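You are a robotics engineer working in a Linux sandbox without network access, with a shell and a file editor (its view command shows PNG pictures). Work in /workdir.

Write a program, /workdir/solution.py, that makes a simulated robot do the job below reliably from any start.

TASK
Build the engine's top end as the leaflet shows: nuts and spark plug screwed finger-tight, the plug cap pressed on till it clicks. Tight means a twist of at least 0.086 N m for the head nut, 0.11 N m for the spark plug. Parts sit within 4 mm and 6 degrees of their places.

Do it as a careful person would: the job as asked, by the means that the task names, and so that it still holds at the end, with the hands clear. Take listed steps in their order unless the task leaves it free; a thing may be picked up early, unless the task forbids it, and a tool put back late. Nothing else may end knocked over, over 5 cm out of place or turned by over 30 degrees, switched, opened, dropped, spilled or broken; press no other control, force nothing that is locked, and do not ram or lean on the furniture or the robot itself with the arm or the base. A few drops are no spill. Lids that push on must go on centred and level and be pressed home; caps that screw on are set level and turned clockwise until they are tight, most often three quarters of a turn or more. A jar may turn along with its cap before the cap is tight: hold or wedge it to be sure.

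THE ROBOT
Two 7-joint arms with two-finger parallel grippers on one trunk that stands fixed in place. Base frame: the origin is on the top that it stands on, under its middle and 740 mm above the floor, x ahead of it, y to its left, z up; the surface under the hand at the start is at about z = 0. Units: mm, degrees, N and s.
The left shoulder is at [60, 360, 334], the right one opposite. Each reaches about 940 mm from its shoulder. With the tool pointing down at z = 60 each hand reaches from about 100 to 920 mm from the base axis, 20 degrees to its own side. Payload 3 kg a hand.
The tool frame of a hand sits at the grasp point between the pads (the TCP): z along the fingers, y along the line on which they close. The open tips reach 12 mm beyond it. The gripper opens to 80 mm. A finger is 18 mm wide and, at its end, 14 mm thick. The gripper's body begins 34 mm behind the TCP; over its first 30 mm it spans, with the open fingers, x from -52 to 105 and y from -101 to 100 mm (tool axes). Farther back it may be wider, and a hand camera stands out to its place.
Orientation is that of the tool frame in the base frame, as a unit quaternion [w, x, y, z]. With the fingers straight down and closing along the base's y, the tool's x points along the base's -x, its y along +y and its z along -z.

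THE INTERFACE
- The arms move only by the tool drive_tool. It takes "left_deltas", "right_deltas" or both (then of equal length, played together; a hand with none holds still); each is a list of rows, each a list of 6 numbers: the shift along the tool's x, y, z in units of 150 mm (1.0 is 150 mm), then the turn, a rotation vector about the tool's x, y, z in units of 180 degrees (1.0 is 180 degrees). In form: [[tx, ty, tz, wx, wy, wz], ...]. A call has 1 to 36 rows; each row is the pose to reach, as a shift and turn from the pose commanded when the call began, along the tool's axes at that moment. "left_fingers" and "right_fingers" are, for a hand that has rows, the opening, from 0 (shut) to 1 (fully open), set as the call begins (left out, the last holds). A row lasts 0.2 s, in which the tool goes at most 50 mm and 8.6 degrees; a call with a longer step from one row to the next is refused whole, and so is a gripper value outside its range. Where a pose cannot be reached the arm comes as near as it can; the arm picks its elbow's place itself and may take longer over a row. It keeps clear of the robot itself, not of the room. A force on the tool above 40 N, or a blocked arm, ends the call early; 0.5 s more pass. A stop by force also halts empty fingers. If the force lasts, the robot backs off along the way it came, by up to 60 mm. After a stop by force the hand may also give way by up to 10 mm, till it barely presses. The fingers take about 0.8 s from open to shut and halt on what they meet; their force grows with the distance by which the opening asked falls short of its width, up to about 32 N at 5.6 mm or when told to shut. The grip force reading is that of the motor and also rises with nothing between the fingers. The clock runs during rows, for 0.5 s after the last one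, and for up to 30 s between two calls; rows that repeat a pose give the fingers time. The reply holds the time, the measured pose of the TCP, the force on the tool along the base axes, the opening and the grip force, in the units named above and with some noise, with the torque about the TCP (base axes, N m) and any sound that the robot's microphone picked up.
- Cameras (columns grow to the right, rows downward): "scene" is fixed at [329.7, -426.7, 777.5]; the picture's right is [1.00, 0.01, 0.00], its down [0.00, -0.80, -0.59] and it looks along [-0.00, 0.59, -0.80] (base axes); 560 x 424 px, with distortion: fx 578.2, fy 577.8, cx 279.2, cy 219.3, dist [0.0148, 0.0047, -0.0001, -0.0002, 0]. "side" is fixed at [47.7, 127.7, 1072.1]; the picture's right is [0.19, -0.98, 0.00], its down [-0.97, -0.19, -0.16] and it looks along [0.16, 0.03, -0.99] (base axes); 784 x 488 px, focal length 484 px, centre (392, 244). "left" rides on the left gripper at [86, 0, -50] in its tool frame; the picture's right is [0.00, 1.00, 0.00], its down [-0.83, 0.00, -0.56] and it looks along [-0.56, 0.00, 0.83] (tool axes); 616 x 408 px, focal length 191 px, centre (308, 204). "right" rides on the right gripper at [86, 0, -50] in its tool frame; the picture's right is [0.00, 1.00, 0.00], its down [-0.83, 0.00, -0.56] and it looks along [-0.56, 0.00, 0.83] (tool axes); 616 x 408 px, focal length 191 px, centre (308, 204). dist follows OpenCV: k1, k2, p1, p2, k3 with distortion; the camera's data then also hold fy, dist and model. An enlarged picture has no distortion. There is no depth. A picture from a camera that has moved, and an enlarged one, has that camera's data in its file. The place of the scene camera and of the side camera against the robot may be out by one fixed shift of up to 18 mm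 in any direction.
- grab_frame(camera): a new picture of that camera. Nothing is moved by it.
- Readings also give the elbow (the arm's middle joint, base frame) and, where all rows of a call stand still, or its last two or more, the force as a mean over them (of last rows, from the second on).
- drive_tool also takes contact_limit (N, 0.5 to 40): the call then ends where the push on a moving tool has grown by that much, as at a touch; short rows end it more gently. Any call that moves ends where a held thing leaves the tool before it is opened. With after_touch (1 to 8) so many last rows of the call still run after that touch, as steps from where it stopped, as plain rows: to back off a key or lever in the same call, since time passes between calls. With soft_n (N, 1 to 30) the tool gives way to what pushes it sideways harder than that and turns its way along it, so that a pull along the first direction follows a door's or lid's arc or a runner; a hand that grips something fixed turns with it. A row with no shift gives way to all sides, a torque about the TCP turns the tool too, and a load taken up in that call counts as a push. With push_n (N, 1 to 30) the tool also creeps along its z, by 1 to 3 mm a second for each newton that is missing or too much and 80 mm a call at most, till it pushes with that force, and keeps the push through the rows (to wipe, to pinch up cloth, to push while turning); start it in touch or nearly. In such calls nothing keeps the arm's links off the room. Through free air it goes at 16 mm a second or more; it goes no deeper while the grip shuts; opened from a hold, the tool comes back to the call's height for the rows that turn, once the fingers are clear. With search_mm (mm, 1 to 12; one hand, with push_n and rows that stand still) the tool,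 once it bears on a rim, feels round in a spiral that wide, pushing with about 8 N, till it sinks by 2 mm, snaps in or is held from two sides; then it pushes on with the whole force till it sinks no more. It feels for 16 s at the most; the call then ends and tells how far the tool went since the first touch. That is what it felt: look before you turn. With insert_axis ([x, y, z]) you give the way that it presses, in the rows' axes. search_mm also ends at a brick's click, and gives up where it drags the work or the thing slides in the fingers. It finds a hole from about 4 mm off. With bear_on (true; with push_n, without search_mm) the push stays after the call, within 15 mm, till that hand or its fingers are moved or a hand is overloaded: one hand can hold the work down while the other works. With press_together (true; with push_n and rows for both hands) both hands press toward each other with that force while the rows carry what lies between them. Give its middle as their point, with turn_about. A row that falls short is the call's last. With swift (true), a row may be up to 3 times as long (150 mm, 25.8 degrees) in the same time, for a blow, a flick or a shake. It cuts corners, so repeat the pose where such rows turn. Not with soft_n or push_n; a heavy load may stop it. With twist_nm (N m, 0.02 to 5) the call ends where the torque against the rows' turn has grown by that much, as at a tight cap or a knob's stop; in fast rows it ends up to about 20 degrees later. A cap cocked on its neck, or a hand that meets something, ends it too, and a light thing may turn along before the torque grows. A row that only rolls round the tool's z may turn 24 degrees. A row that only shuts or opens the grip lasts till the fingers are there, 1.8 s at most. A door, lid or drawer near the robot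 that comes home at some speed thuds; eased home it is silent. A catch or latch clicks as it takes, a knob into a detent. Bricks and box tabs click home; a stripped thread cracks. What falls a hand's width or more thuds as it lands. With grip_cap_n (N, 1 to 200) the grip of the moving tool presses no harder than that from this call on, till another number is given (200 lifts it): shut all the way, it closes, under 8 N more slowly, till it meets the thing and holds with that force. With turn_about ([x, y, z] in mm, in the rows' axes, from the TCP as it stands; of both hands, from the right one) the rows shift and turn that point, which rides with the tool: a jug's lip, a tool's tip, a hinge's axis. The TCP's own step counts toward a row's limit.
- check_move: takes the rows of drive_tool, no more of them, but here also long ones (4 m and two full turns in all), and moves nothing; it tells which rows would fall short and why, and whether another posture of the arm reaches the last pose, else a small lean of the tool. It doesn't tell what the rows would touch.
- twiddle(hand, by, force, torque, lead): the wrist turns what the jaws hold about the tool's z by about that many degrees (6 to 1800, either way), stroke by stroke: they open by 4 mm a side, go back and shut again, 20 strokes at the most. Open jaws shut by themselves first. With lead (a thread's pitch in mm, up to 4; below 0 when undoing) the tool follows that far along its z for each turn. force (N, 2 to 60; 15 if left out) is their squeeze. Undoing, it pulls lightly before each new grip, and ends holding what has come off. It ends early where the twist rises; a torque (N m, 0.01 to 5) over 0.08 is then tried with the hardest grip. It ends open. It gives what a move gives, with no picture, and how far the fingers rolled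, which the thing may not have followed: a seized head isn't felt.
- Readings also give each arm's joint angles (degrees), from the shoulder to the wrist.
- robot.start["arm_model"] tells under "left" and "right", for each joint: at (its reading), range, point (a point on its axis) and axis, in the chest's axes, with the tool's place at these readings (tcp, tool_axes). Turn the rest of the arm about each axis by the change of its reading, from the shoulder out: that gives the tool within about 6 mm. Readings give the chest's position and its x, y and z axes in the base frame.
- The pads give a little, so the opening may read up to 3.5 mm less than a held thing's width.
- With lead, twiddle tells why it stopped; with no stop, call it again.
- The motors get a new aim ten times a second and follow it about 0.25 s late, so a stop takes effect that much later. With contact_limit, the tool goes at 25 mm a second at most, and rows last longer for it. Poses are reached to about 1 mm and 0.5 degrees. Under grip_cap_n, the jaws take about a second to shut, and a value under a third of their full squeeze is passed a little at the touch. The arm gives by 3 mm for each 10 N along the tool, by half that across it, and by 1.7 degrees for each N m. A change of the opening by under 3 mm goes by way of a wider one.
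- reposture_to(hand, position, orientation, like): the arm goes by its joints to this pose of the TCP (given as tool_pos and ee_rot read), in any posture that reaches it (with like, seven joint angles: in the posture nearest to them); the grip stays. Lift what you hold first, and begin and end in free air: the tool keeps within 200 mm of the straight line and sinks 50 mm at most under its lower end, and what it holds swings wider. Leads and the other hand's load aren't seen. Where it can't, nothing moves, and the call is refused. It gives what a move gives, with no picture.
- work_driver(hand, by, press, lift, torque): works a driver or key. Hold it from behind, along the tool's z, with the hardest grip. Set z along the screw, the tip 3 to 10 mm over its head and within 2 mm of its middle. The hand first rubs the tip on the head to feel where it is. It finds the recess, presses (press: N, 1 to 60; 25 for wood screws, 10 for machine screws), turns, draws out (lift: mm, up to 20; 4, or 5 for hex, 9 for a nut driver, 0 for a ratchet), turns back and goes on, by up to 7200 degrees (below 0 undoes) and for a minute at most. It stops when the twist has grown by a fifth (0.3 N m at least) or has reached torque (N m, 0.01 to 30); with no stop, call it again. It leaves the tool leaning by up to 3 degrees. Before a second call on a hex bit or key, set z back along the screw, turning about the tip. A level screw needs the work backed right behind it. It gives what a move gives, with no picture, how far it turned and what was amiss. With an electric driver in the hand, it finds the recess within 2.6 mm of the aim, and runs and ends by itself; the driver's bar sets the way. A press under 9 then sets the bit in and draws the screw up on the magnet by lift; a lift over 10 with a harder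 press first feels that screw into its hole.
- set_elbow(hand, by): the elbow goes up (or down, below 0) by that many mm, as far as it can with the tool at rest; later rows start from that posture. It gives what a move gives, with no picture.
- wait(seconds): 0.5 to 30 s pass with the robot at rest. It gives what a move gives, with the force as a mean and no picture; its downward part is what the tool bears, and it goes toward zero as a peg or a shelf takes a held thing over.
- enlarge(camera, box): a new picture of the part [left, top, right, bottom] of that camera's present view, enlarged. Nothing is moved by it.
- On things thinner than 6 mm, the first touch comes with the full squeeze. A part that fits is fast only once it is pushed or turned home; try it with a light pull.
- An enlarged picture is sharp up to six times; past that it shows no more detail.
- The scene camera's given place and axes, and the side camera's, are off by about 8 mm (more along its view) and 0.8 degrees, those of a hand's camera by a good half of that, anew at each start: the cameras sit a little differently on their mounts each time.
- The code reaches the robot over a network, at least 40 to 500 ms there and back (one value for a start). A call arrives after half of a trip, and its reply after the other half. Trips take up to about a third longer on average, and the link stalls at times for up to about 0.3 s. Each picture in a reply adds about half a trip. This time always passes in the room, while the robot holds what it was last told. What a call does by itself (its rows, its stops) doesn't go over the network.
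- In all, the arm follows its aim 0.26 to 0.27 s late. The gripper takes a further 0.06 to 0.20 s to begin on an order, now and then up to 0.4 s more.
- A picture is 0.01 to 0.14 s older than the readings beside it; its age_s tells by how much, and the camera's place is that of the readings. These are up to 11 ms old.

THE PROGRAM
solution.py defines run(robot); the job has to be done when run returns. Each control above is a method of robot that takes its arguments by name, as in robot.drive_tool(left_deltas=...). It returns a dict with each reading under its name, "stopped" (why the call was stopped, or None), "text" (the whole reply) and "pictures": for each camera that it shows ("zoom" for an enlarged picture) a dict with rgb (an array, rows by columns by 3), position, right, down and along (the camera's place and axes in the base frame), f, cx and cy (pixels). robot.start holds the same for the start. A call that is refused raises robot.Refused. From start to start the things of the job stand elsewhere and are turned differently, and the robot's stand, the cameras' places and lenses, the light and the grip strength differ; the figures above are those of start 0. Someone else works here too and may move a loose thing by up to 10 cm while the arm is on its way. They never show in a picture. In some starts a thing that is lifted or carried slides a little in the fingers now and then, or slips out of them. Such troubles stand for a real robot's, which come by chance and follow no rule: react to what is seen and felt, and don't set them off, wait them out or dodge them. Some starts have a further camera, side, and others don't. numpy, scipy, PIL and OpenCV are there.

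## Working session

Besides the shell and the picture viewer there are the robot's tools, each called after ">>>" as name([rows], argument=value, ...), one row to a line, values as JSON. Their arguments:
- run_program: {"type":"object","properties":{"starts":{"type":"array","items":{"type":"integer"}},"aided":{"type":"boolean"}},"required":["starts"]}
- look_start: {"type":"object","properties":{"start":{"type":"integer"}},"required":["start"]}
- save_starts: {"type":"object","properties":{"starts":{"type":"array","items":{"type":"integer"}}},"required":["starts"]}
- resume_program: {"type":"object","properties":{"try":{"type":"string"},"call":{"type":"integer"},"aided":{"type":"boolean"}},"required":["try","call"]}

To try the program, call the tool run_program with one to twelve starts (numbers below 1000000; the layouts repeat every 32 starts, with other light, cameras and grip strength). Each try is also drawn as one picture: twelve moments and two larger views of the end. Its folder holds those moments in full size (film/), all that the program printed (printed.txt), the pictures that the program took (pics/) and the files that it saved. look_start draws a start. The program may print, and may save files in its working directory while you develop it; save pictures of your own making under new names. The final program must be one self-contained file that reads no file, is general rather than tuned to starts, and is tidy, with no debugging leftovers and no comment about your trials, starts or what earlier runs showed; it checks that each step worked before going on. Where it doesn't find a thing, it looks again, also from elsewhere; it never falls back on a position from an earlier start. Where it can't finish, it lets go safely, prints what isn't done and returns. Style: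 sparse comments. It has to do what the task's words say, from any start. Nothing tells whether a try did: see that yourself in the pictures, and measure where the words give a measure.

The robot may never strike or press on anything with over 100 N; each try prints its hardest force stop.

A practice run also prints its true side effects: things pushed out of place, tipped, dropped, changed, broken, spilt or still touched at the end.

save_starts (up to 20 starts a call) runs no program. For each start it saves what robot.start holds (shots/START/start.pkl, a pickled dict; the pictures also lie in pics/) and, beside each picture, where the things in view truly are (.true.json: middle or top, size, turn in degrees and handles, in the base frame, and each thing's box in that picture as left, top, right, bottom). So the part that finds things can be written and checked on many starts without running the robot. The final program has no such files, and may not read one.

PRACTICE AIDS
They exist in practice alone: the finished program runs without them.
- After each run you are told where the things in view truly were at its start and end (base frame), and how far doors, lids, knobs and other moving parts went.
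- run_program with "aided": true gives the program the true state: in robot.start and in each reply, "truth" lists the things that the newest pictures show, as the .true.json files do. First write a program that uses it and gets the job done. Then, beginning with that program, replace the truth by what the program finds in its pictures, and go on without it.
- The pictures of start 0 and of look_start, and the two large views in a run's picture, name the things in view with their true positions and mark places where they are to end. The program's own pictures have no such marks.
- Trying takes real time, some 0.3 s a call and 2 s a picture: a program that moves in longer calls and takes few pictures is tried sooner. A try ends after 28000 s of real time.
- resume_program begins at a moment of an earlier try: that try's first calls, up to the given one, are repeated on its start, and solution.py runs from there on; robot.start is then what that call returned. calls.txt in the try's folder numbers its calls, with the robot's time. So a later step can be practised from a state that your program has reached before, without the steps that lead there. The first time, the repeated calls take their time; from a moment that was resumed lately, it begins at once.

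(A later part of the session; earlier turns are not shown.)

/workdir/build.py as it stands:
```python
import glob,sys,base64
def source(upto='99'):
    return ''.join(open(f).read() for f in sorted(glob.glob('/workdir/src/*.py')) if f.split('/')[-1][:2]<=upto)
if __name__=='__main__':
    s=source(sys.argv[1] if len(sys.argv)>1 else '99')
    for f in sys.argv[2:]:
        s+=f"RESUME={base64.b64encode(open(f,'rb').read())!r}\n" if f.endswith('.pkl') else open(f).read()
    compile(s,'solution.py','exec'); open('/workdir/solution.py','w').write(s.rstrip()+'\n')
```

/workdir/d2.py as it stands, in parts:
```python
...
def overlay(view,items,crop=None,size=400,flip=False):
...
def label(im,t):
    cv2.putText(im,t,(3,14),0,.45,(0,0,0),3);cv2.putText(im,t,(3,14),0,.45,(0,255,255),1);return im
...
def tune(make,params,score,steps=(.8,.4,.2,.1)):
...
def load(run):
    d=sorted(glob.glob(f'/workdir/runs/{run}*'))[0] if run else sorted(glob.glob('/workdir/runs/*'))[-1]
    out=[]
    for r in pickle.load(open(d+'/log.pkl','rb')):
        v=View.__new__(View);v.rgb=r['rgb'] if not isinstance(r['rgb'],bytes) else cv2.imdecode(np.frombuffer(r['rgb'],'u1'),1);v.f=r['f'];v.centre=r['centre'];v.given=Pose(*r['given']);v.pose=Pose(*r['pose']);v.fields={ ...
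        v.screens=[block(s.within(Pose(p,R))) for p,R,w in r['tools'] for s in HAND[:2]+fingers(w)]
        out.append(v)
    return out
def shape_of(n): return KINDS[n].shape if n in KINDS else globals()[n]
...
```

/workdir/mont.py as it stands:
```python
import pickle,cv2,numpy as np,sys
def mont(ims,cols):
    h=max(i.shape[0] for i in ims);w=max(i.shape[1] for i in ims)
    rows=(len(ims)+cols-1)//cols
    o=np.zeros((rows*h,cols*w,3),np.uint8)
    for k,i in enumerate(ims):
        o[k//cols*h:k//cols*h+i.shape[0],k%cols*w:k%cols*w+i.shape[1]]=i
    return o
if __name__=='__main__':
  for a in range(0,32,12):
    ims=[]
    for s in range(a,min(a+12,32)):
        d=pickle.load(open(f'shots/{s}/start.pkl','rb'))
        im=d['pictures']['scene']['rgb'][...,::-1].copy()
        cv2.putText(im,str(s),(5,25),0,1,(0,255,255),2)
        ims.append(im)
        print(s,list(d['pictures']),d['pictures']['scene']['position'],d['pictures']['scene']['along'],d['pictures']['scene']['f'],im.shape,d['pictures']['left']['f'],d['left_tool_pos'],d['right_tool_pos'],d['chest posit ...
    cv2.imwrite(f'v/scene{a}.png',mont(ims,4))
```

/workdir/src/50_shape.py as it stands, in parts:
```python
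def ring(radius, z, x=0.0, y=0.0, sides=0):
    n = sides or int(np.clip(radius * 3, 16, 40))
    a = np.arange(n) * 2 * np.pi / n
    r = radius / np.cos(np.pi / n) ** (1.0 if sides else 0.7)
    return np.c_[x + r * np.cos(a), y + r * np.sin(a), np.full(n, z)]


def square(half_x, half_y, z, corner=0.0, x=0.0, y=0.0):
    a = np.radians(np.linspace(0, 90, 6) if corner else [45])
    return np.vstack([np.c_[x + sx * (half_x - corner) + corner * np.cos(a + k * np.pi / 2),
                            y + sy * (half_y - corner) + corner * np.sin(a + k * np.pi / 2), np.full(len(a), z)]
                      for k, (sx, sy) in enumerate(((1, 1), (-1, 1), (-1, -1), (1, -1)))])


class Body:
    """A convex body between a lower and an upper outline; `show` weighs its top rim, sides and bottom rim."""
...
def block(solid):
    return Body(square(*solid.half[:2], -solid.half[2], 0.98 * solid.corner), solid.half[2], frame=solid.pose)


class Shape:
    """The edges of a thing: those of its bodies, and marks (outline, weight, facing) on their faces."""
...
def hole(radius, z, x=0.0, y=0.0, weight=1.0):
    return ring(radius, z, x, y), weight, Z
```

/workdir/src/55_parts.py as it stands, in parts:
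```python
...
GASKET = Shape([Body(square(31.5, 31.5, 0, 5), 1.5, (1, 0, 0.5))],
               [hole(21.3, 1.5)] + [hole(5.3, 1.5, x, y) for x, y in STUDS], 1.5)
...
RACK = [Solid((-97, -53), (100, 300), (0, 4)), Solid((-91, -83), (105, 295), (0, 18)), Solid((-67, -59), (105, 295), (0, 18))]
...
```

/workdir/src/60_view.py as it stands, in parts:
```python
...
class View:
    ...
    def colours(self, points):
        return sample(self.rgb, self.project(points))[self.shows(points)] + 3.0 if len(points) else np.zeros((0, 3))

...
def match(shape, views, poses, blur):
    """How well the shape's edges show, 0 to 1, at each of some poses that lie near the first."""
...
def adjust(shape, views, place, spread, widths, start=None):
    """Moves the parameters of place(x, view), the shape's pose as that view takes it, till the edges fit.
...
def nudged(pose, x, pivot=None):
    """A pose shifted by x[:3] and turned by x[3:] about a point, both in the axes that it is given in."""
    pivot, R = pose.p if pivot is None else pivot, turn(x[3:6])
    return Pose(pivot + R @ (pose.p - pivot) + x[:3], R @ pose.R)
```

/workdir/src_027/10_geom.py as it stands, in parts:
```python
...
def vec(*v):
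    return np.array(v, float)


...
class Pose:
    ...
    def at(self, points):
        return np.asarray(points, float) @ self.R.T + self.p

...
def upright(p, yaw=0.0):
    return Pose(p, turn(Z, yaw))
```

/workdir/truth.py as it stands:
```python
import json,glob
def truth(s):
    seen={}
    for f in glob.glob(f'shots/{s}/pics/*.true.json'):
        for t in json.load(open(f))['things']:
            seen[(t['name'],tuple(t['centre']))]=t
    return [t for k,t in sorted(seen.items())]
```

>>> run_program(starts=[164,165,174,179,177,185], aided=true)

```text
start 164: the program ran to its end; ended at 437 s after 224 calls; force stops 0; side effects: none; picture: runs/028_start164/film.png
truly, at the start (base frame, mm): hollow dowel middle [207.0, -209.0, 8.0], turned 112.0 degrees; base gasket middle [245.0, 400.0, 19.0], turned -90.0 degrees; head gasket middle [245.0, 300.0, 19.0], turned -90.0 degrees; cylinder barrel middle [376.0, 317.0, 33.0], turned -1.0 degrees; cylinder head middle [385.0, 449.0, 12.0], turned 138.0 degrees; reed valve middle [220.0, -114.0, 25.0], turned 112.0 degrees; head nut middle [392.0, 89.0, 9.0], turned -115.0 degrees; head nut middle [432.0, 61.0, 9.0], turned 51.0 degrees; head nut middle [117.0, 4.0, 9.0], turned -158.0 degrees; head nut middle [103.0, -68.0, 9.0], turned -177.0 degrees; spark plug middle [385.0, -108.0, 40.0], turned 28.0 degrees; plug cap middle [208.0, 83.0, 25.0], turned 62.0 degrees; top end leaflet middle [597.0, 127.0, 133.0], turned -94.0 degrees; scrap tray middle [325.0, -355.0, 15.0], turned -90.0 degrees; damper leaflet middle [584.0, -515.0, 133.0], turned -90.0 degrees
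truly, at the end (base frame, mm): hollow dowel middle [207.0, -209.0, 8.0], turned 112.0 degrees; base gasket middle [245.0, 400.0, 19.0], turned -90.0 degrees; head gasket middle [245.0, 300.0, 19.0], turned -90.0 degrees; cylinder barrel middle [376.0, 317.0, 33.0], turned -1.0 degrees; cylinder head middle [385.0, 449.0, 12.0], turned 138.0 degrees; reed valve middle [220.0, -114.0, 25.0], turned 112.0 degrees; head nut middle [392.0, 89.0, 9.0], turned -115.0 degrees; head nut middle [432.0, 61.0, 9.0], turned 51.0 degrees; head nut middle [117.0, 4.0, 9.0], turned -158.0 degrees; head nut middle [103.0, -68.0, 9.0], turned -177.0 degrees; spark plug middle [385.0, -108.0, 40.0], turned 28.0 degrees; plug cap middle [208.0, 83.0, 25.0], turned 62.0 degrees; top end leaflet middle [597.0, 127.0, 133.0], turned -94.0 degrees; scrap tray middle [325.0, -355.0, 15.0], turned -90.0 degrees; damper leaflet middle [584.0, -515.0, 133.0], turned -90.0 degrees; perished bump stop middle [415.0, -465.0, 10.0], turned -90.0 degrees
real 1596 cpu 519

start 165: the program ran to its end; ended at 471 s after 208 calls; force stops 0; side effects: none; picture: runs/028_start165/film.png
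truly, at the start (base frame, mm): hollow dowel middle [256.0, -182.0, 8.0], turned 100.0 degrees; hollow dowel middle [123.0, 179.0, 8.0], turned -153.0 degrees; base gasket middle [245.0, 400.0, 19.0], turned -90.0 degrees; head gasket middle [245.0, 300.0, 19.0], turned -90.0 degrees; cylinder barrel middle [405.0, 324.0, 33.0], turned 123.0 degrees; cylinder head middle [279.0, 511.0, 12.0], turned 156.0 degrees; reed valve middle [285.0, -33.0, 25.0], turned 90.0 degrees; head nut middle [465.0, 106.0, 9.0], turned 106.0 degrees; head nut middle [473.0, -63.0, 9.0], turned -159.0 degrees; head nut middle [208.0, 128.0, 9.0], turned -118.0 degrees; head nut middle [187.0, 49.0, 9.0], turned -40.0 degrees; spark plug middle [460.0, 139.0, 10.0], turned 111.0 degrees; plug cap middle [310.0, -121.0, 25.0], turned 141.0 degrees; top end leaflet middle [618.0, 187.0, 133.0], turned -91.0 degrees
truly, at the end (base frame, mm): hollow dowel middle [256.0, -182.0, 8.0], turned 100.0 degrees; hollow dowel middle [123.0, 179.0, 8.0], turned -153.0 degrees; base gasket middle [245.0, 400.0, 19.0], turned -90.0 degrees; head gasket middle [245.0, 300.0, 19.0], turned -90.0 degrees; cylinder barrel middle [405.0, 324.0, 33.0], turned 123.0 degrees; cylinder head middle [279.0, 511.0, 12.0], turned 156.0 degrees; reed valve middle [285.0, -33.0, 25.0], turned 90.0 degrees; head nut middle [465.0, 106.0, 9.0], turned 106.0 degrees; head nut middle [473.0, -63.0, 9.0], turned -159.0 degrees; head nut middle [208.0, 128.0, 9.0], turned -118.0 degrees; head nut middle [187.0, 49.0, 9.0], turned -40.0 degrees; spark plug middle [460.0, 139.0, 10.0], turned 111.0 degrees; plug cap middle [310.0, -121.0, 25.0], turned 141.0 degrees; top end leaflet middle [618.0, 187.0, 133.0],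 turned -91.0 degrees; scrap tray middle [325.0, -355.0, 15.0], turned -90.0 degrees
real 1719 cpu 578

start 174: the program ran to its end; ended at 361 s after 181 calls; force stops 0; side effects: none; picture: runs/028_start174/film.png
truly, at the start (base frame, mm): hollow dowel middle [118.0, 69.0, 8.0], turned -150.0 degrees; hollow dowel middle [415.0, 154.0, 8.0], turned 46.0 degrees; base gasket middle [245.0, 400.0, 19.0], turned -90.0 degrees; head gasket middle [245.0, 300.0, 19.0], turned -90.0 degrees; cylinder barrel middle [259.0, 505.0, 33.0], turned -7.0 degrees; cylinder head middle [412.0, 459.0, 12.0], turned -77.0 degrees; reed valve middle [221.0, 199.0, 25.0], turned 35.0 degrees; head nut middle [471.0, -124.0, 9.0], turned -166.0 degrees; head nut middle [224.0, 100.0, 9.0], turned -66.0 degrees; head nut middle [198.0, 7.0, 9.0], turned -175.0 degrees; head nut middle [435.0, 14.0, 9.0], turned 35.0 degrees; spark plug middle [253.0, -250.0, 36.0], turned 72.0 degrees; plug cap middle [391.0, -6.0, 9.0], turned -106.0 degrees; top end leaflet middle [590.0, 124.0, 133.0], turned -92.0 degrees
truly, at the end (base frame, mm): hollow dowel middle [118.0, 69.0, 8.0], turned -150.0 degrees; hollow dowel middle [415.0, 154.0, 8.0], turned 46.0 degrees; base gasket middle [245.0, 400.0, 19.0], turned -90.0 degrees; head gasket middle [245.0, 300.0, 19.0], turned -90.0 degrees; cylinder barrel middle [259.0, 505.0, 33.0], turned -7.0 degrees; cylinder head middle [412.0, 459.0, 12.0], turned -77.0 degrees; reed valve middle [221.0, 199.0, 25.0], turned 35.0 degrees; head nut middle [471.0, -124.0, 9.0], turned -166.0 degrees; head nut middle [224.0, 100.0, 9.0], turned -66.0 degrees; head nut middle [198.0, 7.0, 9.0], turned -175.0 degrees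; head nut middle [435.0, 14.0, 9.0], turned 35.0 degrees; spark plug middle [253.0, -250.0, 36.0], turned 72.0 degrees; plug cap middle [391.0, -6.0, 9.0], turned -106.0 degrees; top end leaflet middle [590.0, 124.0, 133.0], turned -92.0 degrees; damper leaflet middle [584.0, -515.0, 133.0], turned -90.0 degrees
real 1541 cpu 494

start 179: the program ran to its end; ended at 298 s after 124 calls; force stops 0; side effects: none; picture: runs/028_start179/film.png
truly, at the start (base frame, mm): hollow dowel middle [396.0, 152.0, 8.0], turned -150.0 degrees; hollow dowel middle [416.0, 524.0, 8.0], turned -133.0 degrees; base gasket middle [245.0, 800.0, 19.0], turned -90.0 degrees; head gasket middle [245.0, 700.0, 19.0], turned -90.0 degrees; cylinder barrel middle [379.0, 695.0, 33.0], turned -10.0 degrees; cylinder head middle [362.0, 829.0, 12.0], turned 142.0 degrees; reed valve middle [203.0, 587.0, 25.0], turned -14.0 degrees; head nut middle [279.0, 366.0, 9.0], turned 121.0 degrees; head nut middle [319.0, 384.0, 9.0], turned -179.0 degrees; head nut middle [434.0, 589.0, 9.0], turned -9.0 degrees; head nut middle [198.0, 297.0, 9.0], turned 24.0 degrees; spark plug middle [265.0, 241.0, 36.0], turned -161.0 degrees; plug cap middle [393.0, 191.0, 25.0], turned 124.0 degrees; damper leaflet middle [584.0, -115.0, 133.0], turned -90.0 degrees; perished bump stop middle [415.0, -65.0, 10.0], turned -90.0 degrees; top end leaflet middle [606.0, 586.0, 133.0], turned -89.0 degrees
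truly, at the end (base frame, mm): hollow dowel middle [396.0, 152.0, 8.0], turned -150.0 degrees; base gasket middle [245.0, 800.0, 19.0], turned -90.0 degrees; head gasket middle [245.0, 700.0, 19.0], turned -90.0 degrees; cylinder barrel middle [436.0, 671.0, 33.0], turned -6.0 degrees; cylinder head middle [362.0, 829.0, 12.0], turned 142.0 degrees; reed valve middle [203.0, 587.0, 25.0], turned -14.0 degrees; head nut middle [279.0, 366.0, 9.0], turned 121.0 degrees; head nut middle [319.0, 384.0, 9.0], turned -179.0 degrees; head nut middle [434.0, 589.0, 9.0], turned -9.0 degrees; head nut middle [198.0, 297.0, 9.0], turned 24.0 degrees; spark plug middle [265.0, 241.0, 36.0], turned -161.0 degrees; plug cap middle [393.0, 191.0, 25.0], turned 124.0 degrees; top end leaflet middle [606.0, 586.0, 133.0], turned -89.0 degrees; damper leaflet middle [584.0, -115.0, 133.0], turned -90.0 degrees; new spring middle [385.0, -230.0, 59.0], turned -90.0 degrees; scrap tray middle [325.0, 45.0, 15.0], turned -90.0 degrees
real 1075 cpu 394

start 177: the program ran to its end; ended at 737 s after 301 calls; force stops 0; side effects: none; picture: runs/028_start177/film.png
truly, at the start (base frame, mm): hollow dowel middle [195.0, 85.0, 8.0], turned -3.0 degrees; hollow dowel middle [443.0, 46.0, 8.0], turned -14.0 degrees; base gasket middle [245.0, 400.0, 19.0], turned -90.0 degrees; head gasket middle [245.0, 300.0, 19.0], turned -90.0 degrees; cylinder barrel middle [364.0, 290.0, 33.0], turned 2.0 degrees; cylinder head middle [432.0, 449.0, 12.0], turned -63.0 degrees; reed valve middle [276.0, -257.0, 25.0], turned -7.0 degrees; head nut middle [96.0, -160.0, 9.0], turned 70.0 degrees; head nut middle [208.0, 142.0, 9.0], turned 142.0 degrees; head nut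 middle [195.0, -20.0, 9.0], turned -108.0 degrees; head nut middle [90.0, 72.0, 9.0], turned 7.0 degrees; spark plug middle [382.0, 30.0, 36.0], turned 28.0 degrees; plug cap middle [164.0, 29.0, 25.0], turned -154.0 degrees; damper leaflet middle [584.0, -515.0, 133.0], turned -90.0 degrees; top end leaflet middle [596.0, 137.0, 133.0], turned -86.0 degrees
truly, at the end (base frame, mm): hollow dowel middle [195.0, 85.0, 8.0], turned -3.0 degrees; hollow dowel middle [443.0, 46.0, 8.0], turned -14.0 degrees; base gasket middle [245.0, 400.0, 19.0], turned -90.0 degrees; head gasket middle [245.0, 300.0, 19.0], turned -90.0 degrees; cylinder barrel middle [364.0, 290.0, 33.0], turned 2.0 degrees; cylinder head middle [432.0, 449.0, 12.0], turned -63.0 degrees; reed valve middle [276.0, -257.0, 25.0], turned -7.0 degrees; head nut middle [96.0, -160.0, 9.0], turned 70.0 degrees; head nut middle [208.0, 142.0, 9.0], turned 142.0 degrees; head nut middle [195.0, -20.0, 9.0], turned -108.0 degrees; head nut middle [90.0, 72.0, 9.0], turned 7.0 degrees; spark plug middle [382.0, 30.0, 36.0], turned 28.0 degrees; plug cap middle [164.0, 29.0, 25.0], turned -154.0 degrees; top end leaflet middle [596.0, 137.0, 133.0], turned -86.0 degrees
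real 1853 cpu 574

start 185: the program ran to its end; ended at 576 s after 250 calls; force stops 0; side effects: none; picture: runs/028_start185/film.png
truly, at the start (base frame, mm): hollow dowel middle [326.0, -241.0, 8.0], turned -133.0 degrees; hollow dowel middle [402.0, 78.0, 8.0], turned -75.0 degrees; base gasket middle [245.0, 400.0, 19.0], turned -90.0 degrees; head gasket middle [245.0, 300.0, 19.0], turned -90.0 degrees; cylinder barrel middle [136.0, 174.0, 33.0], turned 152.0 degrees; cylinder head middle [361.0, 373.0, 12.0], turned 39.0 degrees; reed valve middle [240.0, -96.0, 25.0], turned -39.0 degrees; head nut middle [435.0, -14.0, 9.0], turned -117.0 degrees; head nut middle [260.0, -243.0, 9.0], turned 86.0 degrees; head nut middle [268.0, -40.0, 9.0], turned -117.0 degrees; head nut middle [233.0, -30.0, 9.0], turned -56.0 degrees; spark plug middle [214.0, -156.0, 36.0], turned -23.0 degrees; plug cap middle [319.0, -128.0, 25.0], turned 166.0 degrees; top end leaflet middle [579.0, 218.0, 133.0], turned -93.0 degrees; damper leaflet middle [584.0, -515.0, 133.0], turned -90.0 degrees
truly, at the end (base frame, mm): hollow dowel middle [326.0, -241.0, 8.0], turned -133.0 degrees; hollow dowel middle [402.0, 78.0, 8.0], turned -75.0 degrees; base gasket middle [245.0, 400.0, 19.0], turned -90.0 degrees; head gasket middle [245.0, 300.0, 19.0], turned -90.0 degrees; cylinder barrel middle [136.0, 174.0, 33.0], turned 152.0 degrees; cylinder head middle [361.0, 373.0, 12.0], turned 39.0 degrees; reed valve middle [240.0, -96.0, 25.0], turned -39.0 degrees; head nut middle [435.0, -14.0, 9.0], turned -117.0 degrees; head nut middle [260.0, -243.0, 9.0], turned 86.0 degrees; head nut middle [268.0, -40.0, 9.0], turned -117.0 degrees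; head nut middle [233.0, -30.0, 9.0], turned -56.0 degrees; spark plug middle [214.0, -156.0, 36.0], turned -23.0 degrees; plug cap middle [319.0, -128.0, 25.0], turned 166.0 degrees; top end leaflet middle [579.0, 218.0, 133.0], turned -93.0 degrees; scrap tray middle [325.0, -355.0, 15.0], turned -90.0 degrees
real 1743 cpu 547
```

```bash
cd /workdir; for s in 164 165 174; do echo "== $s"; grep -vE "found" runs/028_start$s/log.txt | sed 's/np.float64//g; s/np.int64//g' | cut -c1-330 | head -48; grep found runs/028_start$s/log.txt | tail -n +14; done
```

```text
== 164
[4 0s p0] engine scene [0, (0.45), (0.22), (0.17)] [320.96 154.73  -7.96]
[19 23s p5] calibrated [ 0.13 -0.26  7.31  0.38  0.38 -0.05 -0.69  0.   -1.07  0.49] [0.49 0.54 0.5  0.5  0.55]
[37 47s p10] calibrated [-4.73  1.49 -2.81  0.3   0.08 -0.19 -0.49  0.67  1.6  -0.05] [0.51 0.53 0.52 0.48 0.5 ]
[37 47s p10] ready ['left', 'right'] [320.27 154.74  -1.07] -0.03
[44 60s p11] leaflet [0.8  0.3  0.31 0.3 ] [array([181.57, -21.58,   4.31]), array([202.07, 185.34,   1.69]), array([ 173.88, -131.85,    3.13]), array([190.91,  84.22,   2.61])]
[78 125s p17] examined spark plug [  65.51 -263.56   36.49] 2 [('spark plug', (0.41), 19), ('spark plug', (0.24), 19), ('spark plug', (0.21), 22), ('spark plug', (0.16), 17)]
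[83 135s p18] examined spark plug [-80.21 179.14   8.91] 1 [('spark plug', (0.32), 22), ('spark plug', (0.25), 23), ('spark plug', (0.23), 20), ('spark plug', (0.2), 0)]
[117 201s p24] examined spark plug [  67.52 -260.55   36.37] 2 [('spark plug', (0.46), 20), ('spark plug', (0.35), 20), ('spark plug', (0.29), 0), ('spark plug', (0.22), 0)]
[123 214s p26] examined spark plug [  43.37 -307.84   48.16] 2 [('spark plug', (0.46), 22), ('spark plug', (0.31), 17), ('spark plug', (0.17), 22), ('spark plug', (0.13), 99)]
[123 214s p26] EXTRA
[158 278s p32] examined dowel [-55.33  61.21  10.51] 2 [('dowel', (0.42), 93), ('dowel', (0.39), 0), ('dowel', (0.39), 92), ('dowel', (0.38), 90)]
[172 310s p34] examined nut [  65.44 -199.44   48.01] 2 [('dowel', (0.38), 93), ('dowel', (0.28), 93), ('nut', (0.23), 95), ('reed valve', (0.22), 179)]
[187 344s p36] examined reed valve [-77.5  199.44  23.91] 2 [('dowel', (0.86), 93), ('dowel', (0.74), 90), ('dowel', (0.54), 92), ('nut', (0.42), 93)]
[196 373s p38] examined reed valve [ 41.91 -95.26  30.05] 2 [('nut', (0.29), 91), ('nut', (0.27), 176), ('reed valve', (0.25), 0), ('plug cap', (0.23), 95)]
[200 386s p40] examined reed valve [ -39.18 -100.33   30.24] 2 [('plug cap', (0.29), 91), ('plug cap', (0.29), 89), ('reed valve', (0.26), 65), ('nut', (0.23), 99)]
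[212 409s p42] examined nut [-51.54  59.07  12.76] 2 [('reed valve', (0.46), 178), ('plug cap', (0.4), 91), ('nut', (0.35), 89), ('plug cap', (0.34), 98)]
[224 437s p44] examined nut [  44.96 -188.26   45.99] 2 [('nut', (0.2), 96), ('reed valve', (0.19), 62), ('reed valve', (0.19), 178), ('nut', (0.17), 179)]
== 165
[4 0s p0] engine scene [0, (0.45), (0.17), (0.06)] [325.72 164.18  27.48]
[17 24s p5] calibrated [-0.7   1.02  0.4   0.07  0.02 -0.45 -6.   -8.89 -0.55 -0.  ] [0.43 0.53 0.51 0.45 0.48]
[34 49s p10] calibrated [ 1.22 -0.36  1.18 -0.29  0.06 -0.48  0.75 -0.34  0.54  0.07] [0.53 0.53 0.51 0.46 0.48]
[34 49s p10] ready ['left', 'right'] [319.72 155.29  -0.55] 0.02
[41 60s p11] leaflet [0.79 0.3  0.28 0.13] [array([202.14,  32.9 ,   5.05]), array([205.68, 138.53,   2.84]), array([201.04, -77.79,   3.32]), array([ 194.88, -169.96,   -0.09])]
[100 179s p20] examined spark plug [140.35 -15.44  10.57] 1 [('spark plug', (0.65), 92), ('spark plug', (0.29), 0), ('spark plug', (0.29), 22), ('spark plug', (0.28), 20)]
[108 194s p22] examined spark plug [  43.48 -308.58   48.16] 2 [('spark plug', (0.21), 0), ('spark plug', (0.2), 100), ('spark plug', (0.2), 99), ('spark plug', (0.2), 27)]
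[113 205s p23] examined spark plug [-57.66 180.2    9.27] 1 [('spark plug', (0.34), 23), ('spark plug', (0.33), 22), ('spark plug', (0.25), 21), ('spark plug', (0.13), 0)]
[113 205s p23] EXTRA
[152 287s p29] examined spark plug [140.38 -15.51  10.92] 2 [('spark plug', (0.76), 90), ('dowel', (0.5), 92), ('dowel', (0.38), 93), ('nut', (0.37), 95)]
[160 313s p31] examined dowel [-55.05  61.34  10.36] 2 [('dowel', (0.32), 91), ('dowel', (0.32), 91), ('spark plug', (0.21), 98), ('dowel', (0.2), 0)]
[160 313s p31] examined dowel [-74.6  285.99   4.98] 0 []
[169 340s p33] examined dowel [-52.87 185.11   5.05] 2 [('dowel', (0.6), 90), ('reed valve', (0.58), 177), ('reed valve', (0.58), 177), ('reed valve', (0.29), 0)]
[180 372s p35] examined reed valve [-77.13 199.54  23.86] 2 [('dowel', (0.76), 90), ('dowel', (0.69), 90), ('reed valve', (0.62), 180), ('reed valve', (0.52), 176)]
[187 399s p37] examined nut [  61.42 -291.69   45.99] 2 [('reed valve', (0.32), 60), ('nut', (0.27), 92), ('spark plug', (0.22), 25), ('nut', (0.21), 96)]
[196 431s p39] examined nut [  65.52 -200.66   48.02] 2 [('nut', (0.27), 97), ('reed valve', (0.21), 178), ('reed valve', (0.18), 56), ('reed valve', (0.17), 174)]
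[204 453s p41] examined reed valve [ 41.97 -96.09  30.07] 2 [('reed valve', (0.37), 173), ('reed valve', (0.3), 132), ('nut', (0.29), 100), ('nut', (0.28), 179)]
[208 470s p43] examined plug cap [ 50.31 -91.79  15.59] 2 [('reed valve', (0.36), 172), ('plug cap', (0.35), 96), ('reed valve', (0.33), 0), ('plug cap', (0.32), 100)]
[180 372s p35] found dowel 0.70 [-68.68 204.76   4.82] 90.14 None
== 174
[4 0s p0] engine scene [0, (0.46), (0.15), (0.14)] [307.32 145.61   8.97]
[17 26s p5] calibrated [ 2.26 -1.36 11.67 -0.5  -0.29  0.36 11.9   9.76 -0.7  -0.86] [0.47 0.52 0.53 0.51 0.53]
[35 55s p10] calibrated [ 2.49 -1.68  2.62 -0.31  0.12 -0.29  0.8  -0.05  1.92  0.06] [0.55 0.51 0.48 0.47 0.47]
[35 55s p10] ready ['left', 'right'] [319.23 155.37  -0.7 ] -0.03
[42 67s p11] leaflet [0.79 0.35 0.33 0.27] [array([173.96, -27.06,   5.14]), array([ 170.56, -138.17,    3.73]), array([178.01,  78.24,   3.67]), array([183.98, 179.44,   2.27])]
[76 142s p17] examined plug cap [  71.2  -160.6    10.13] 2 [('plug cap', (0.57), 90), ('plug cap', (0.57), 90), ('plug cap', (0.21), 95), ('plug cap', (0.2), 93)]
[112 220s p23] examined plug cap [  71.07 -160.62   10.84] 2 [('plug cap', (0.8), 90), ('plug cap', (0.39), 94), ('plug cap', (0.14), 177), ('plug cap', (0.13), 87)]
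[112 220s p23] EXTRA
[152 299s p29] examined dowel [-51.55  64.13   5.86] 2 [('nut', (0.36), 95), ('nut', (0.35), 96), ('dowel', (0.29), 91), ('spark plug', (0.28), 100)]
[166 330s p31] examined nut [  66.08 -200.45   48.03] 2 [('dowel', (0.29), 94), ('nut', (0.25), 98), ('spark plug', (0.24), 100), ('dowel', (0.23), 91)]
[181 360s p33] examined reed valve [-77.06 199.71  23.86] 2 [('dowel', (0.85), 90), ('spark plug', (0.51), 95), ('spark plug', (0.49), 98), ('dowel', (0.46), 90)]
[181 360s p33] examined spark plug [-88.33 179.37   8.91] 0 []
[181 360s p33] found dowel 0.78 [-77.86 216.68   4.97] 90.02 None
```

```bash
cd /workdir; for s in 179 177 185; do echo "== $s"; grep -vE "found" runs/028_start$s/log.txt | sed 's/np.float64//g; s/np.int64//g; s/spark //g; s/ valve//g' | cut -c1-200 | head -48; grep found runs/028_start$s/log.txt | tail -n +14; done; grep -h "found" runs/028_start*/log.txt | awk '{print $5,$6,$7}' | sort | awk '{k=$1; printf "%s; ", $0}' | cut -c1-1800
cat > v3.py <<'E'
from d2 import *
ims=[]
for a in sys.argv[1:]:
    r,idx=a.split(':');V=load(r)
    for i in map(int,idx.split(',')):
        v=V[i];im=overlay(v,[(shape_of(n),Pose(p,R)) for n,p,R in v.rec['items']],flip=True)
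        ims.append(label(cv2.resize(im,(462,306),interpolation=cv2.INTER_AREA),f"{r} {i} {v.rec['hand'][0]} {v.rec['t']:.0f}s {v.rec['tag']}"))
cv2.imwrite('v/a.png',mont(ims,4))
E
OMP_NUM_THREADS=1 python3 v3.py 028_start164:15,16,22,23 028_start165:19,27,28,10 028_start174:15,16,31,32
```

```text
== 179
[4 0s p0] engine scene [0, (0.35), (0.13), (0.2)] [329.31 556.87  -5.96]
[14 21s p5] calibrated [-3.11 -0.91 -8.01  0.09 -0.1  -0.57 -8.8  -2.39 -0.23  0.32] [0.47 0.54 0.46 0.48 0.49]
[14 21s p5] ready ['left'] [320.5  554.49  -0.23] -0.08
[18 29s p6] leaflet [0.75 0.33 0.31 0.29] [array([190.35,  29.45,   4.25]), array([145.01,  48.43,   0.1 ]), array([189.88, 135.09,   2.39]), array([193.26, -81.72,   3.43])]
[55 120s p12] examined dowel [  76.59 -403.22    8.  ] 2 [('dowel', (1.03), 0), ('dowel', (0.43), 93), ('dowel', (0.25), 90), ('dowel', (0.25), 90)]
[55 120s p12] EXTRA
[93 214s p18] examined dowel [-101.03  184.89    5.13] 2 [('reed', (0.38), 177), ('plug', (0.33), 98), ('plug', (0.32), 99), ('dowel', (0.26), 90)]
[104 242s p20] examined nut [  61.56 -291.64   45.96] 2 [('dowel', (0.56), 91), ('dowel', (0.35), 89), ('dowel', (0.3), 89), ('dowel', (0.29), 90)]
[104 242s p20] examined plug [-88.6  211.     8.63] 0 []
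[104 242s p20] examined dowel [-74.98 286.16   4.95] 0 []
[112 265s p22] examined reed [-75.25 153.92  24.45] 2 [('reed', (0.56), 176), ('plug', (0.38), 101), ('dowel', (0.34), 89), ('reed', (0.32), 172)]
[124 297s p24] examined dowel [ -37.03 -107.64   11.12] 2 [('dowel', (0.52), 0), ('nut', (0.4), 0), ('plug', (0.29), 100), ('reed', (0.27), 120)]
== 177
[4 0s p0] engine scene [0, (0.45), (0.13), (0.16)] [314.76 154.07  16.25]
[16 23s p5] calibrated [-1.44  3.38  8.65 -0.08 -0.35 -0.34  4.91  1.47 -1.26 -0.44] [0.45 0.49 0.47 0.47 0.52]
[33 50s p10] calibrated [-0.98 -1.   -4.94  0.09  0.32 -0.62  0.71 -0.59  1.05  0.02] [0.48 0.51 0.49 0.44 0.47]
[33 50s p10] ready ['left', 'right'] [319.67 155.54  -1.26] -0.01
[40 63s p11] leaflet [0.79 0.27 0.22 0.3 ] [array([179.9 , -24.95,   5.64]), array([ 189.56, -135.9 ,    3.39]), array([171.09, 182.12,   1.25]), array([172.83,  79.65,   3.34])]
[85 155s p17] examined head gasket [-74.92 145.23  19.29] 2 [('head gasket', (0.54), 0), ('head gasket', (0.54), 0), ('head gasket', (0.19), 93), ('head gasket', (0.17), 85)]
[92 197s p19] examined head gasket [-74.92 145.23  19.29] 2 [('head gasket', (0.52), 0), ('head gasket', (0.52), 0), ('head gasket', (0.1), 90), ('head gasket', (0.08), 88)]
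[99 213s p21] examined head gasket [-28.18 -83.72   6.37] 2 [('head gasket', (0.44), 0), ('head gasket', (0.44), 0), ('head gasket', (0.31), 81), ('head gasket', (0.24), 89)]
[115 244s p23] examined head gasket [ 28.68 -83.94   6.64] 2 [('head gasket', (0.32), 91), ('head gasket', (0.31), 91), ('head gasket', (0.26), 86), ('head gasket', (0.23), 0)]
[141 271s p27] EXTRA
[176 370s p33] examined dowel [-52.27 168.31   8.16] 2 [('dowel', (0.62), 89), ('dowel', (0.56), 89), ('reed', (0.41), 172), ('dowel', (0.4), 0)]
[194 407s p35] examined dowel [-98.74 121.59   8.  ] 2 [('dowel', (0.47), 89), ('dowel', (0.42), 90), ('dowel', (0.39), 90), ('dowel', (0.38), 0)]
[204 434s p37] examined dowel [-124.51  -69.59    8.02] 2 [('dowel', (1.13), 0), ('dowel', (0.38), 90), ('dowel', (0.35), 90), ('nut', (0.34), 0)]
[211 477s p39] examined head gasket [-74.79 145.1   19.88] 2 [('plug', (0.5), 99), ('head gasket', (0.48), 0), ('head gasket', (0.48), 0), ('reed', (0.45), 171)]
[220 505s p41] examined nut [-99.27 119.71  11.31] 2 [('plug cap', (0.3), 94), ('nut', (0.27), 0), ('nut', (0.27), 0), ('plug', (0.25), 101)]
[224 515s p43] examined reed [-76.82 199.68  23.96] 2 [('plug', (0.64), 100), ('reed', (0.59), 172), ('plug', (0.56), 99), ('plug', (0.55), 97)]
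[233 546s p45] examined reed [ 42.76 -96.25  30.36] 2 [('head gasket', (0.36), 0), ('head gasket', (0.36), 0), ('reed', (0.34), 62), ('head gasket', (0.29), 78)]
[242 578s p47] examined reed [-43.29 -96.2   30.43] 2 [('nut', (0.49), 172), ('head gasket', (0.49), 0), ('reed', (0.42), 175), ('nut', (0.37), 173)]
[252 616s p49] examined plug cap [ -35.57 -107.24   15.65] 2 [('head gasket', (0.51), 0), ('nut', (0.42), 175), ('plug cap', (0.4), 87), ('reed', (0.39), 109)]
[259 639s p51] examined nut [  77.21 -188.6    45.85] 2 [('plug', (0.22), 103), ('plug', (0.15), 95), ('nut', (0.15), 97), ('reed', (0.14), 123)]
[269 664s p53] examined nut [-214.37 -306.46    8.98] 2 [('plug', (0.24), 29), ('plug', (0.19), 25), ('plug', (0.14), 98), ('nut', (0.14), 0)]
[288 703s p55] examined plug [-52.18 179.97  10.05] 2 [('reed', (0.63), 174), ('plug', (0.59), 102), ('plug', (0.54), 102), ('head gasket', (0.52), 0)]
[301 736s p57] examined nut [-48.81 169.91   9.84] 2 [('plug', (0.42), 98), ('nut', (0.36), 179), ('reed', (0.35), 175), ('reed', (0.28), 80)]
== 185
[4 0s p0] engine scene [0, (0.39), (0.19), (0.1)] [305.8  159.4   10.28]
[16 23s p5] calibrated [ 2.85 -1.59  0.64 -0.44 -0.36 -0.43 14.63 -4.58 -0.58 -0.03] [0.44 0.53 0.51 0.47 0.54]
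[34 50s p10] calibrated [-0.12 -3.83 -0.29 -0.11  0.16  0.02 -0.71 -0.19  0.99  0.02] [0.53 0.51 0.5  0.48 0.5 ]
[34 50s p10] ready ['left', 'right'] [320.43 154.82  -0.58] -0.10
[41 62s p11] leaflet [0.79 0.31 0.12 0.16] [array([163.04,  67.65,   5.17]), array([169.3 , 173.38,   2.97]), array([ 131.22, -121.26,   -0.01]), array([ 163.59, -146.46,    1.64])]
[86 150s p17] examined head gasket [-75.26 144.86  19.11] 2 [('head gasket', (0.56), 0), ('head gasket', (0.56), 0), ('head gasket', (0.27), 95), ('head gasket', (0.17), 86)]
[90 186s p19] examined head gasket [-75.26 144.86  19.11] 2 [('head gasket', (0.56), 0), ('head gasket', (0.56), 0), ('head gasket', (0.26), 95), ('head gasket', (0.13), 90)]
[100 208s p21] examined head gasket [ 27.88 -83.74   6.53] 2 [('head gasket', (0.37), 0), ('head gasket', (0.37), 0), ('head gasket', (0.32), 94), ('head gasket', (0.29), 79)]
[109 229s p23] examined head gasket [-28.34 -83.67   6.42] 2 [('head gasket', (0.35), 0), ('head gasket', (0.16), 93), ('head gasket', (0.13), 98), ('head gasket', (0.11), 94)]
[116 244s p25] examined head gasket [  -6.74 -120.78   30.41] 2 [('head gasket', (0.36), 0), ('head gasket', (0.36), 0), ('head gasket', (0.34), 86), ('head gasket', (0.32), 94)]
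[142 270s p29] EXTRA
[170 354s p35] examined nut [  64.87 -200.76   48.  ] 2 [('plug', (0.26), 100), ('plug', (0.19), 99), ('reed', (0.17), 173), ('reed', (0.17), 55)]
[183 383s p37] examined reed [-73.34 194.38  24.47] 2 [('head gasket', (0.55), 0), ('head gasket', (0.55), 0), ('reed', (0.49), 173), ('plug', (0.44), 99)]
[196 417s p39] examined nut [-51.84 119.5   11.04] 2 [('reed', (0.43), 173), ('nut', (0.3), 179), ('plug cap', (0.25), 92), ('nut', (0.22), 95)]
[211 447s p41] examined nut [-100.03  119.56   10.72] 2 [('reed', (0.46), 173), ('nut', (0.45), 178), ('nut', (0.32), 92), ('nut', (0.29), 0)]
[227 483s p43] examined reed [-61.3  235.37  23.95] 2 [('reed', (0.56), 177), ('plug', (0.47), 100), ('plug', (0.45), 99), ('reed', (0.43), 175)]
[231 499s p45] examined reed [ 41.48 -96.23  30.07] 2 [('head gasket', (0.44), 0), ('reed', (0.35), 175), ('plug cap', (0.35), 100), ('reed', (0.29), 68)]
[237 525s p47] examined reed [-44.46 -96.21  30.18] 2 [('head gasket', (0.48), 0), ('reed', (0.43), 172), ('nut', (0.4), 101), ('nut', (0.38), 177)]
[246 558s p49] examined plug cap [ 49.96 -91.87  15.61] 2 [('head gasket', (0.37), 0), ('head gasket', (0.37), 0), ('nut', (0.35), 94), ('nut', (0.28), 93)]
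[250 575s p51] examined plug cap [ -36.59 -107.38   15.59] 2 [('head gasket', (0.47), 0), ('nut', (0.41), 103), ('nut', (0.38), 176), ('reed', (0.38), 172)]
barrel 0.88 [-59.41; barrel 1.03 [; barrel 1.04 [; barrel 1.05 [; barrel 1.05 [-190.06; barrel 1.10 [; base gasket 0.93; base gasket 0.97; base gasket 1.00; base gasket 1.01; base gasket 1.06; base gasket 1.11; dowel 0.70 [-68.68; dowel 0.78 [-77.86; dowel 0.78 [-99.25; dowel 0.79 [-56.63; dowel 0.87 [-123.05; dowel 0.89 [-196.38; dowel 0.89 [-98.79; dowel 0.90 [; dowel 0.90 [; dowel 0.96 [; dowel 1.03 [; dowel 1.03 [-201.58; dowel 1.04 [95.57; dowel 1.05 [-114.33; dowel 1.12 [; dowel 1.13 [-125.49; dowel 1.14 [; head 0.87 [111.77; head 0.89 [-41.26; head 0.99 [; head 1.01 [; head 1.03 [; head 1.15 [; head gasket 0.84; head gasket 0.87; head gasket 0.88; head gasket 0.93; nut 0.82 [145.72; nut 0.83 [-112.43; nut 0.83 [-230.34; nut 0.86 [114.16; nut 0.89 [-132.53; nut 0.89 [111.69; nut 0.90 [-111.82; nut 0.90 [-203.61; nut 0.92 [; nut 0.92 [-218.27; nut 0.93 [; nut 0.93 [-224.04; nut 0.96 [; nut 0.99 [-121.44; nut 1.01 [; nut 1.01 [-95.83; nut 1.02 [; nut 1.02 [-124.75; nut 1.04 [; nut 1.04 [; nut 1.06 [; nut 1.08 [-122.19; nut 1.09 [; nut 1.11 [; plug cap 0.73; plug cap 0.85; plug cap 0.90; plug cap 1.01; plug cap 1.04; plug cap 1.06; reed valve 0.90; reed valve 0.96; reed valve 1.01; reed valve 1.04; reed valve 1.05; reed valve 1.07; spark plug 0.70; spark plug 0.90; spark plug 1.04; spark plug 1.11; spark plug 1.17; 
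```

View /workdir/v/a.png

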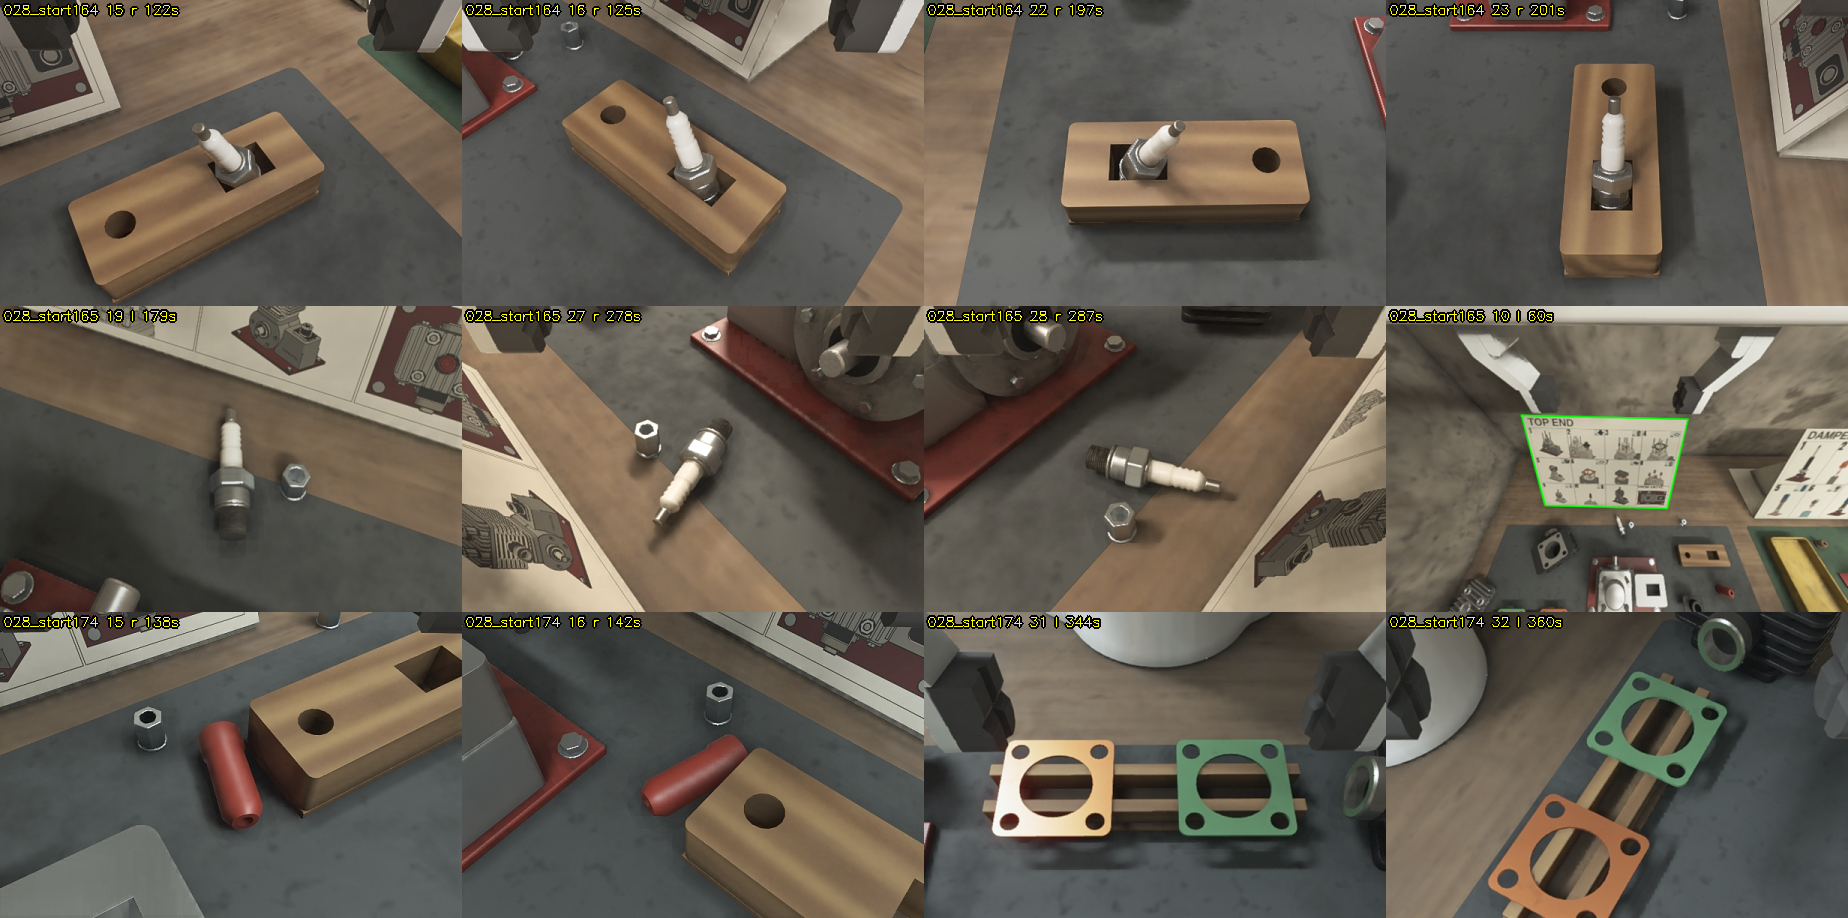

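```bash
cd /workdir; cat > h2.py <<'E'
from bench import *
V=load('028_start164');W=[V[i] for i in (15,16,22,23)];E=Pose(*W[0].rec['E'])
def make(x0,x1,y0,y1,h,px0,px1,py0,py1,hx,hy):
    return Shape([Body(square((x1-x0)/2,(y1-y0)/2,0,5,(x0+x1)/2,(y0+y1)/2),h,(1,0,0))],[hole(7,h,hx,hy),(square((px1-px0)/2,(py1-py0)/2,h,0,(px0+px1)/2,(py0+py1)/2),1,Z)])
best=None
for h in (22,26,30,34,39):
    k=(430-h)/(430-39);c=vec(-100,-200)
    x0,x1,px0,px1,hx=(vec(37,87,51,72,62)+100)*k-100;y0,y1,py0,py1,hy=(vec(-308,-181,-285,-254,-201)+200)*k-200
    sh=make(x0,x1,y0,y1,h,px0,px1,py0,py1,hx,hy);x=adjust(sh,W,lambda x,_:nudged(E,x),(5,5,.1,.01,.01,.01),(4,2,1,.5));s=match(sh,W,[nudged(E,x)],.7)[0];print(h,x,s)
    if best is None or s>best[0]: best=s,dict(x0=x0+x[0],x1=x1+x[0],y0=y0+x[1],y1=y1+x[1],h=h,px0=px0+x[0],px1=px1+x[0],py0=py0+x[1],py1=py1+x[1],hx=hx+x[0],hy=hy+x[1])
p,s=tune(make,best[1],lambda sh:match(sh,W,[E],.8)[0],(1.5,.7,.3));print(p,s)
ims=[overlay(v,[(make(**p),E)],1.3,450) for v in W]
V=load('028_start174');W=[V[i] for i in (31,32)];E=Pose(*W[0].rec['E'])
ims+=[overlay(v,[(Shape([block(s) for s in RACK]),E)],1.1,450) for v in W]
V=load('028_start177');W=[V[i] for i in (15,16)];E=Pose(*W[0].rec['E'])
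ims+=[overlay(v,[(GASKET,E@upright((-75,145,18.5)))],2,450) for v in W]
cv2.imwrite('v/a.png',mont(ims,4))
for r in ('177','185','164','174'):
    V=load('028_start'+r)
    for i,v in enumerate(V[11:19]):
        E=Pose(*v.rec['E']);o=[]
        for y in (145,245):
            c=v.colours(E.at(ring(25.5,20,-75,y)))
            if len(c)>10: o.append((np.median(c,0).round(),np.percentile((c[:,0]-c[:,1])/(c[:,0]+c[:,1]),(10,50,90))))
        if o: print(r,i+11,*o)
E
OMP_NUM_THREADS=1 python3 h2.py | sed 's/np.float64//g; s/array//g'
```

```text
22 [-4.75  2.61  0.05 -0.   -0.   -0.  ] 0.13683020783565403
26 [ 0.22  5.5   0.23 -0.01 -0.    0.  ] 0.1611135001549489
30 [-0.83  1.64  0.64 -0.03 -0.01  0.  ] 0.3889863180444173
34 [ 0.62  0.68 -0.72  0.03  0.01 -0.  ] 0.37458213368742355
39 [ 2.37 -4.77 -0.14  0.    0.    0.  ] 0.13015586478947272
{'x0': (39.63), 'x1': (92.68), 'y0': (-309.25), 'y1': (-178.9266671066084), 'h': 31.5, 'px0': (53.95), 'px1': (75.43), 'py0': (-284.92), 'py1': (-253.60697401197925), 'hx': (64.6), 'hy': (-198.99)} 0.4258534668030812
177 11 (([200., 133.,  76.]), ([0.17, 0.2 , 0.23])) (([100., 144.,  96.]), ([-0.18, -0.18, -0.17]))
177 12 (([157.,  91.,  54.]), ([0.26, 0.26, 0.27]))
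177 13 (([222., 168., 101.]), ([0.1 , 0.14, 0.18])) (([102., 144.,  98.]), ([-0.18, -0.18, -0.17]))
177 14 (([162.,  95.,  56.]), ([0.16, 0.26, 0.26]))
177 15 (([254., 223., 184.]), ([0.02, 0.07, 0.11])) (([110., 157., 107.]), ([-0.18, -0.17, -0.17]))
177 16 (([184., 106.,  60.]), ([0.25, 0.27, 0.28])) (([104., 148., 100.]), ([-0.18, -0.18, -0.17]))
177 17 (([232., 206., 176.]), ([0.02, 0.06, 0.1 ])) (([102., 145.,  99.]), ([-0.18, -0.17, -0.17]))
177 18 (([182., 108.,  62.]), ([0.22, 0.25, 0.27])) (([ 87., 125.,  83.]), ([-0.19, -0.18, -0.18]))
185 11 (([245., 166.,  94.]), ([0.16, 0.19, 0.22])) (([123., 170., 112.]), ([-0.16, -0.16, -0.15]))
185 12 (([176.,  97.,  56.]), ([0.28, 0.29, 0.29]))
185 13 (([258., 198., 118.]), ([0.07, 0.13, 0.19])) (([116., 160., 105.]), ([-0.16, -0.16, -0.15]))
185 14 (([182., 102.,  59.]), ([0.26, 0.28, 0.29]))
185 15 (([258., 240., 184.]), ([0.  , 0.04, 0.11])) (([123., 168., 111.]), ([-0.16, -0.15, -0.15]))
185 16 (([217., 120.,  68.]), ([0.27, 0.28, 0.3 ])) (([119., 164., 108.]), ([-0.16, -0.16, -0.15]))
185 17 (([258., 226., 176.]), ([0.02, 0.07, 0.13])) (([117., 160., 106.]), ([-0.16, -0.15, -0.14]))
185 18 (([194., 108.,  60.]), ([0.27, 0.29, 0.3 ])) (([107., 148.,  96.]), ([-0.16, -0.16, -0.15]))
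164 11 (([208., 140.,  82.]), ([0.17, 0.2 , 0.23])) (([ 91., 134.,  93.]), ([-0.19, -0.19, -0.18]))
164 12 (([136.,  73.,  43.]), ([0.3, 0.3, 0.3]))
164 13 (([212., 152.,  92.]), ([0.12, 0.16, 0.2 ])) (([ 84., 123.,  86.]), ([-0.2 , -0.19, -0.19]))
164 14 (([144.,  77.,  46.]), ([0.13, 0.3 , 0.3 ]))
164 17 (([238., 206., 153.]), ([0.02, 0.07, 0.13])) (([ 90., 132.,  92.]), ([-0.19, -0.19, -0.18]))
164 18 (([136.,  76.,  46.]), ([0.28, 0.29, 0.29])) (([ 80., 119.,  82.]), ([-0.2 , -0.19, -0.19]))
174 11 (([221., 168., 102.]), ([0.1 , 0.14, 0.18])) (([ 86., 135.,  96.]), ([-0.22, -0.22, -0.21]))
174 12 (([128.,  74.,  45.]), ([0.26, 0.27, 0.27]))
174 13 (([214., 157.,  98.]), ([0.11, 0.15, 0.19])) (([ 79., 124.,  88.]), ([-0.22, -0.22, -0.21]))
174 14 (([124.,  72.,  44.]), ([0.08, 0.27, 0.27]))
174 17 (([133.,  78.,  49.]), ([0.25, 0.26, 0.26])) (([ 78., 123.,  87.]), ([-0.23, -0.22, -0.22]))
174 18 (([147.,  89.,  55.]), ([0.24, 0.24, 0.25])) (([ 78., 122.,  86.]), ([-0.23, -0.22, -0.22]))
```

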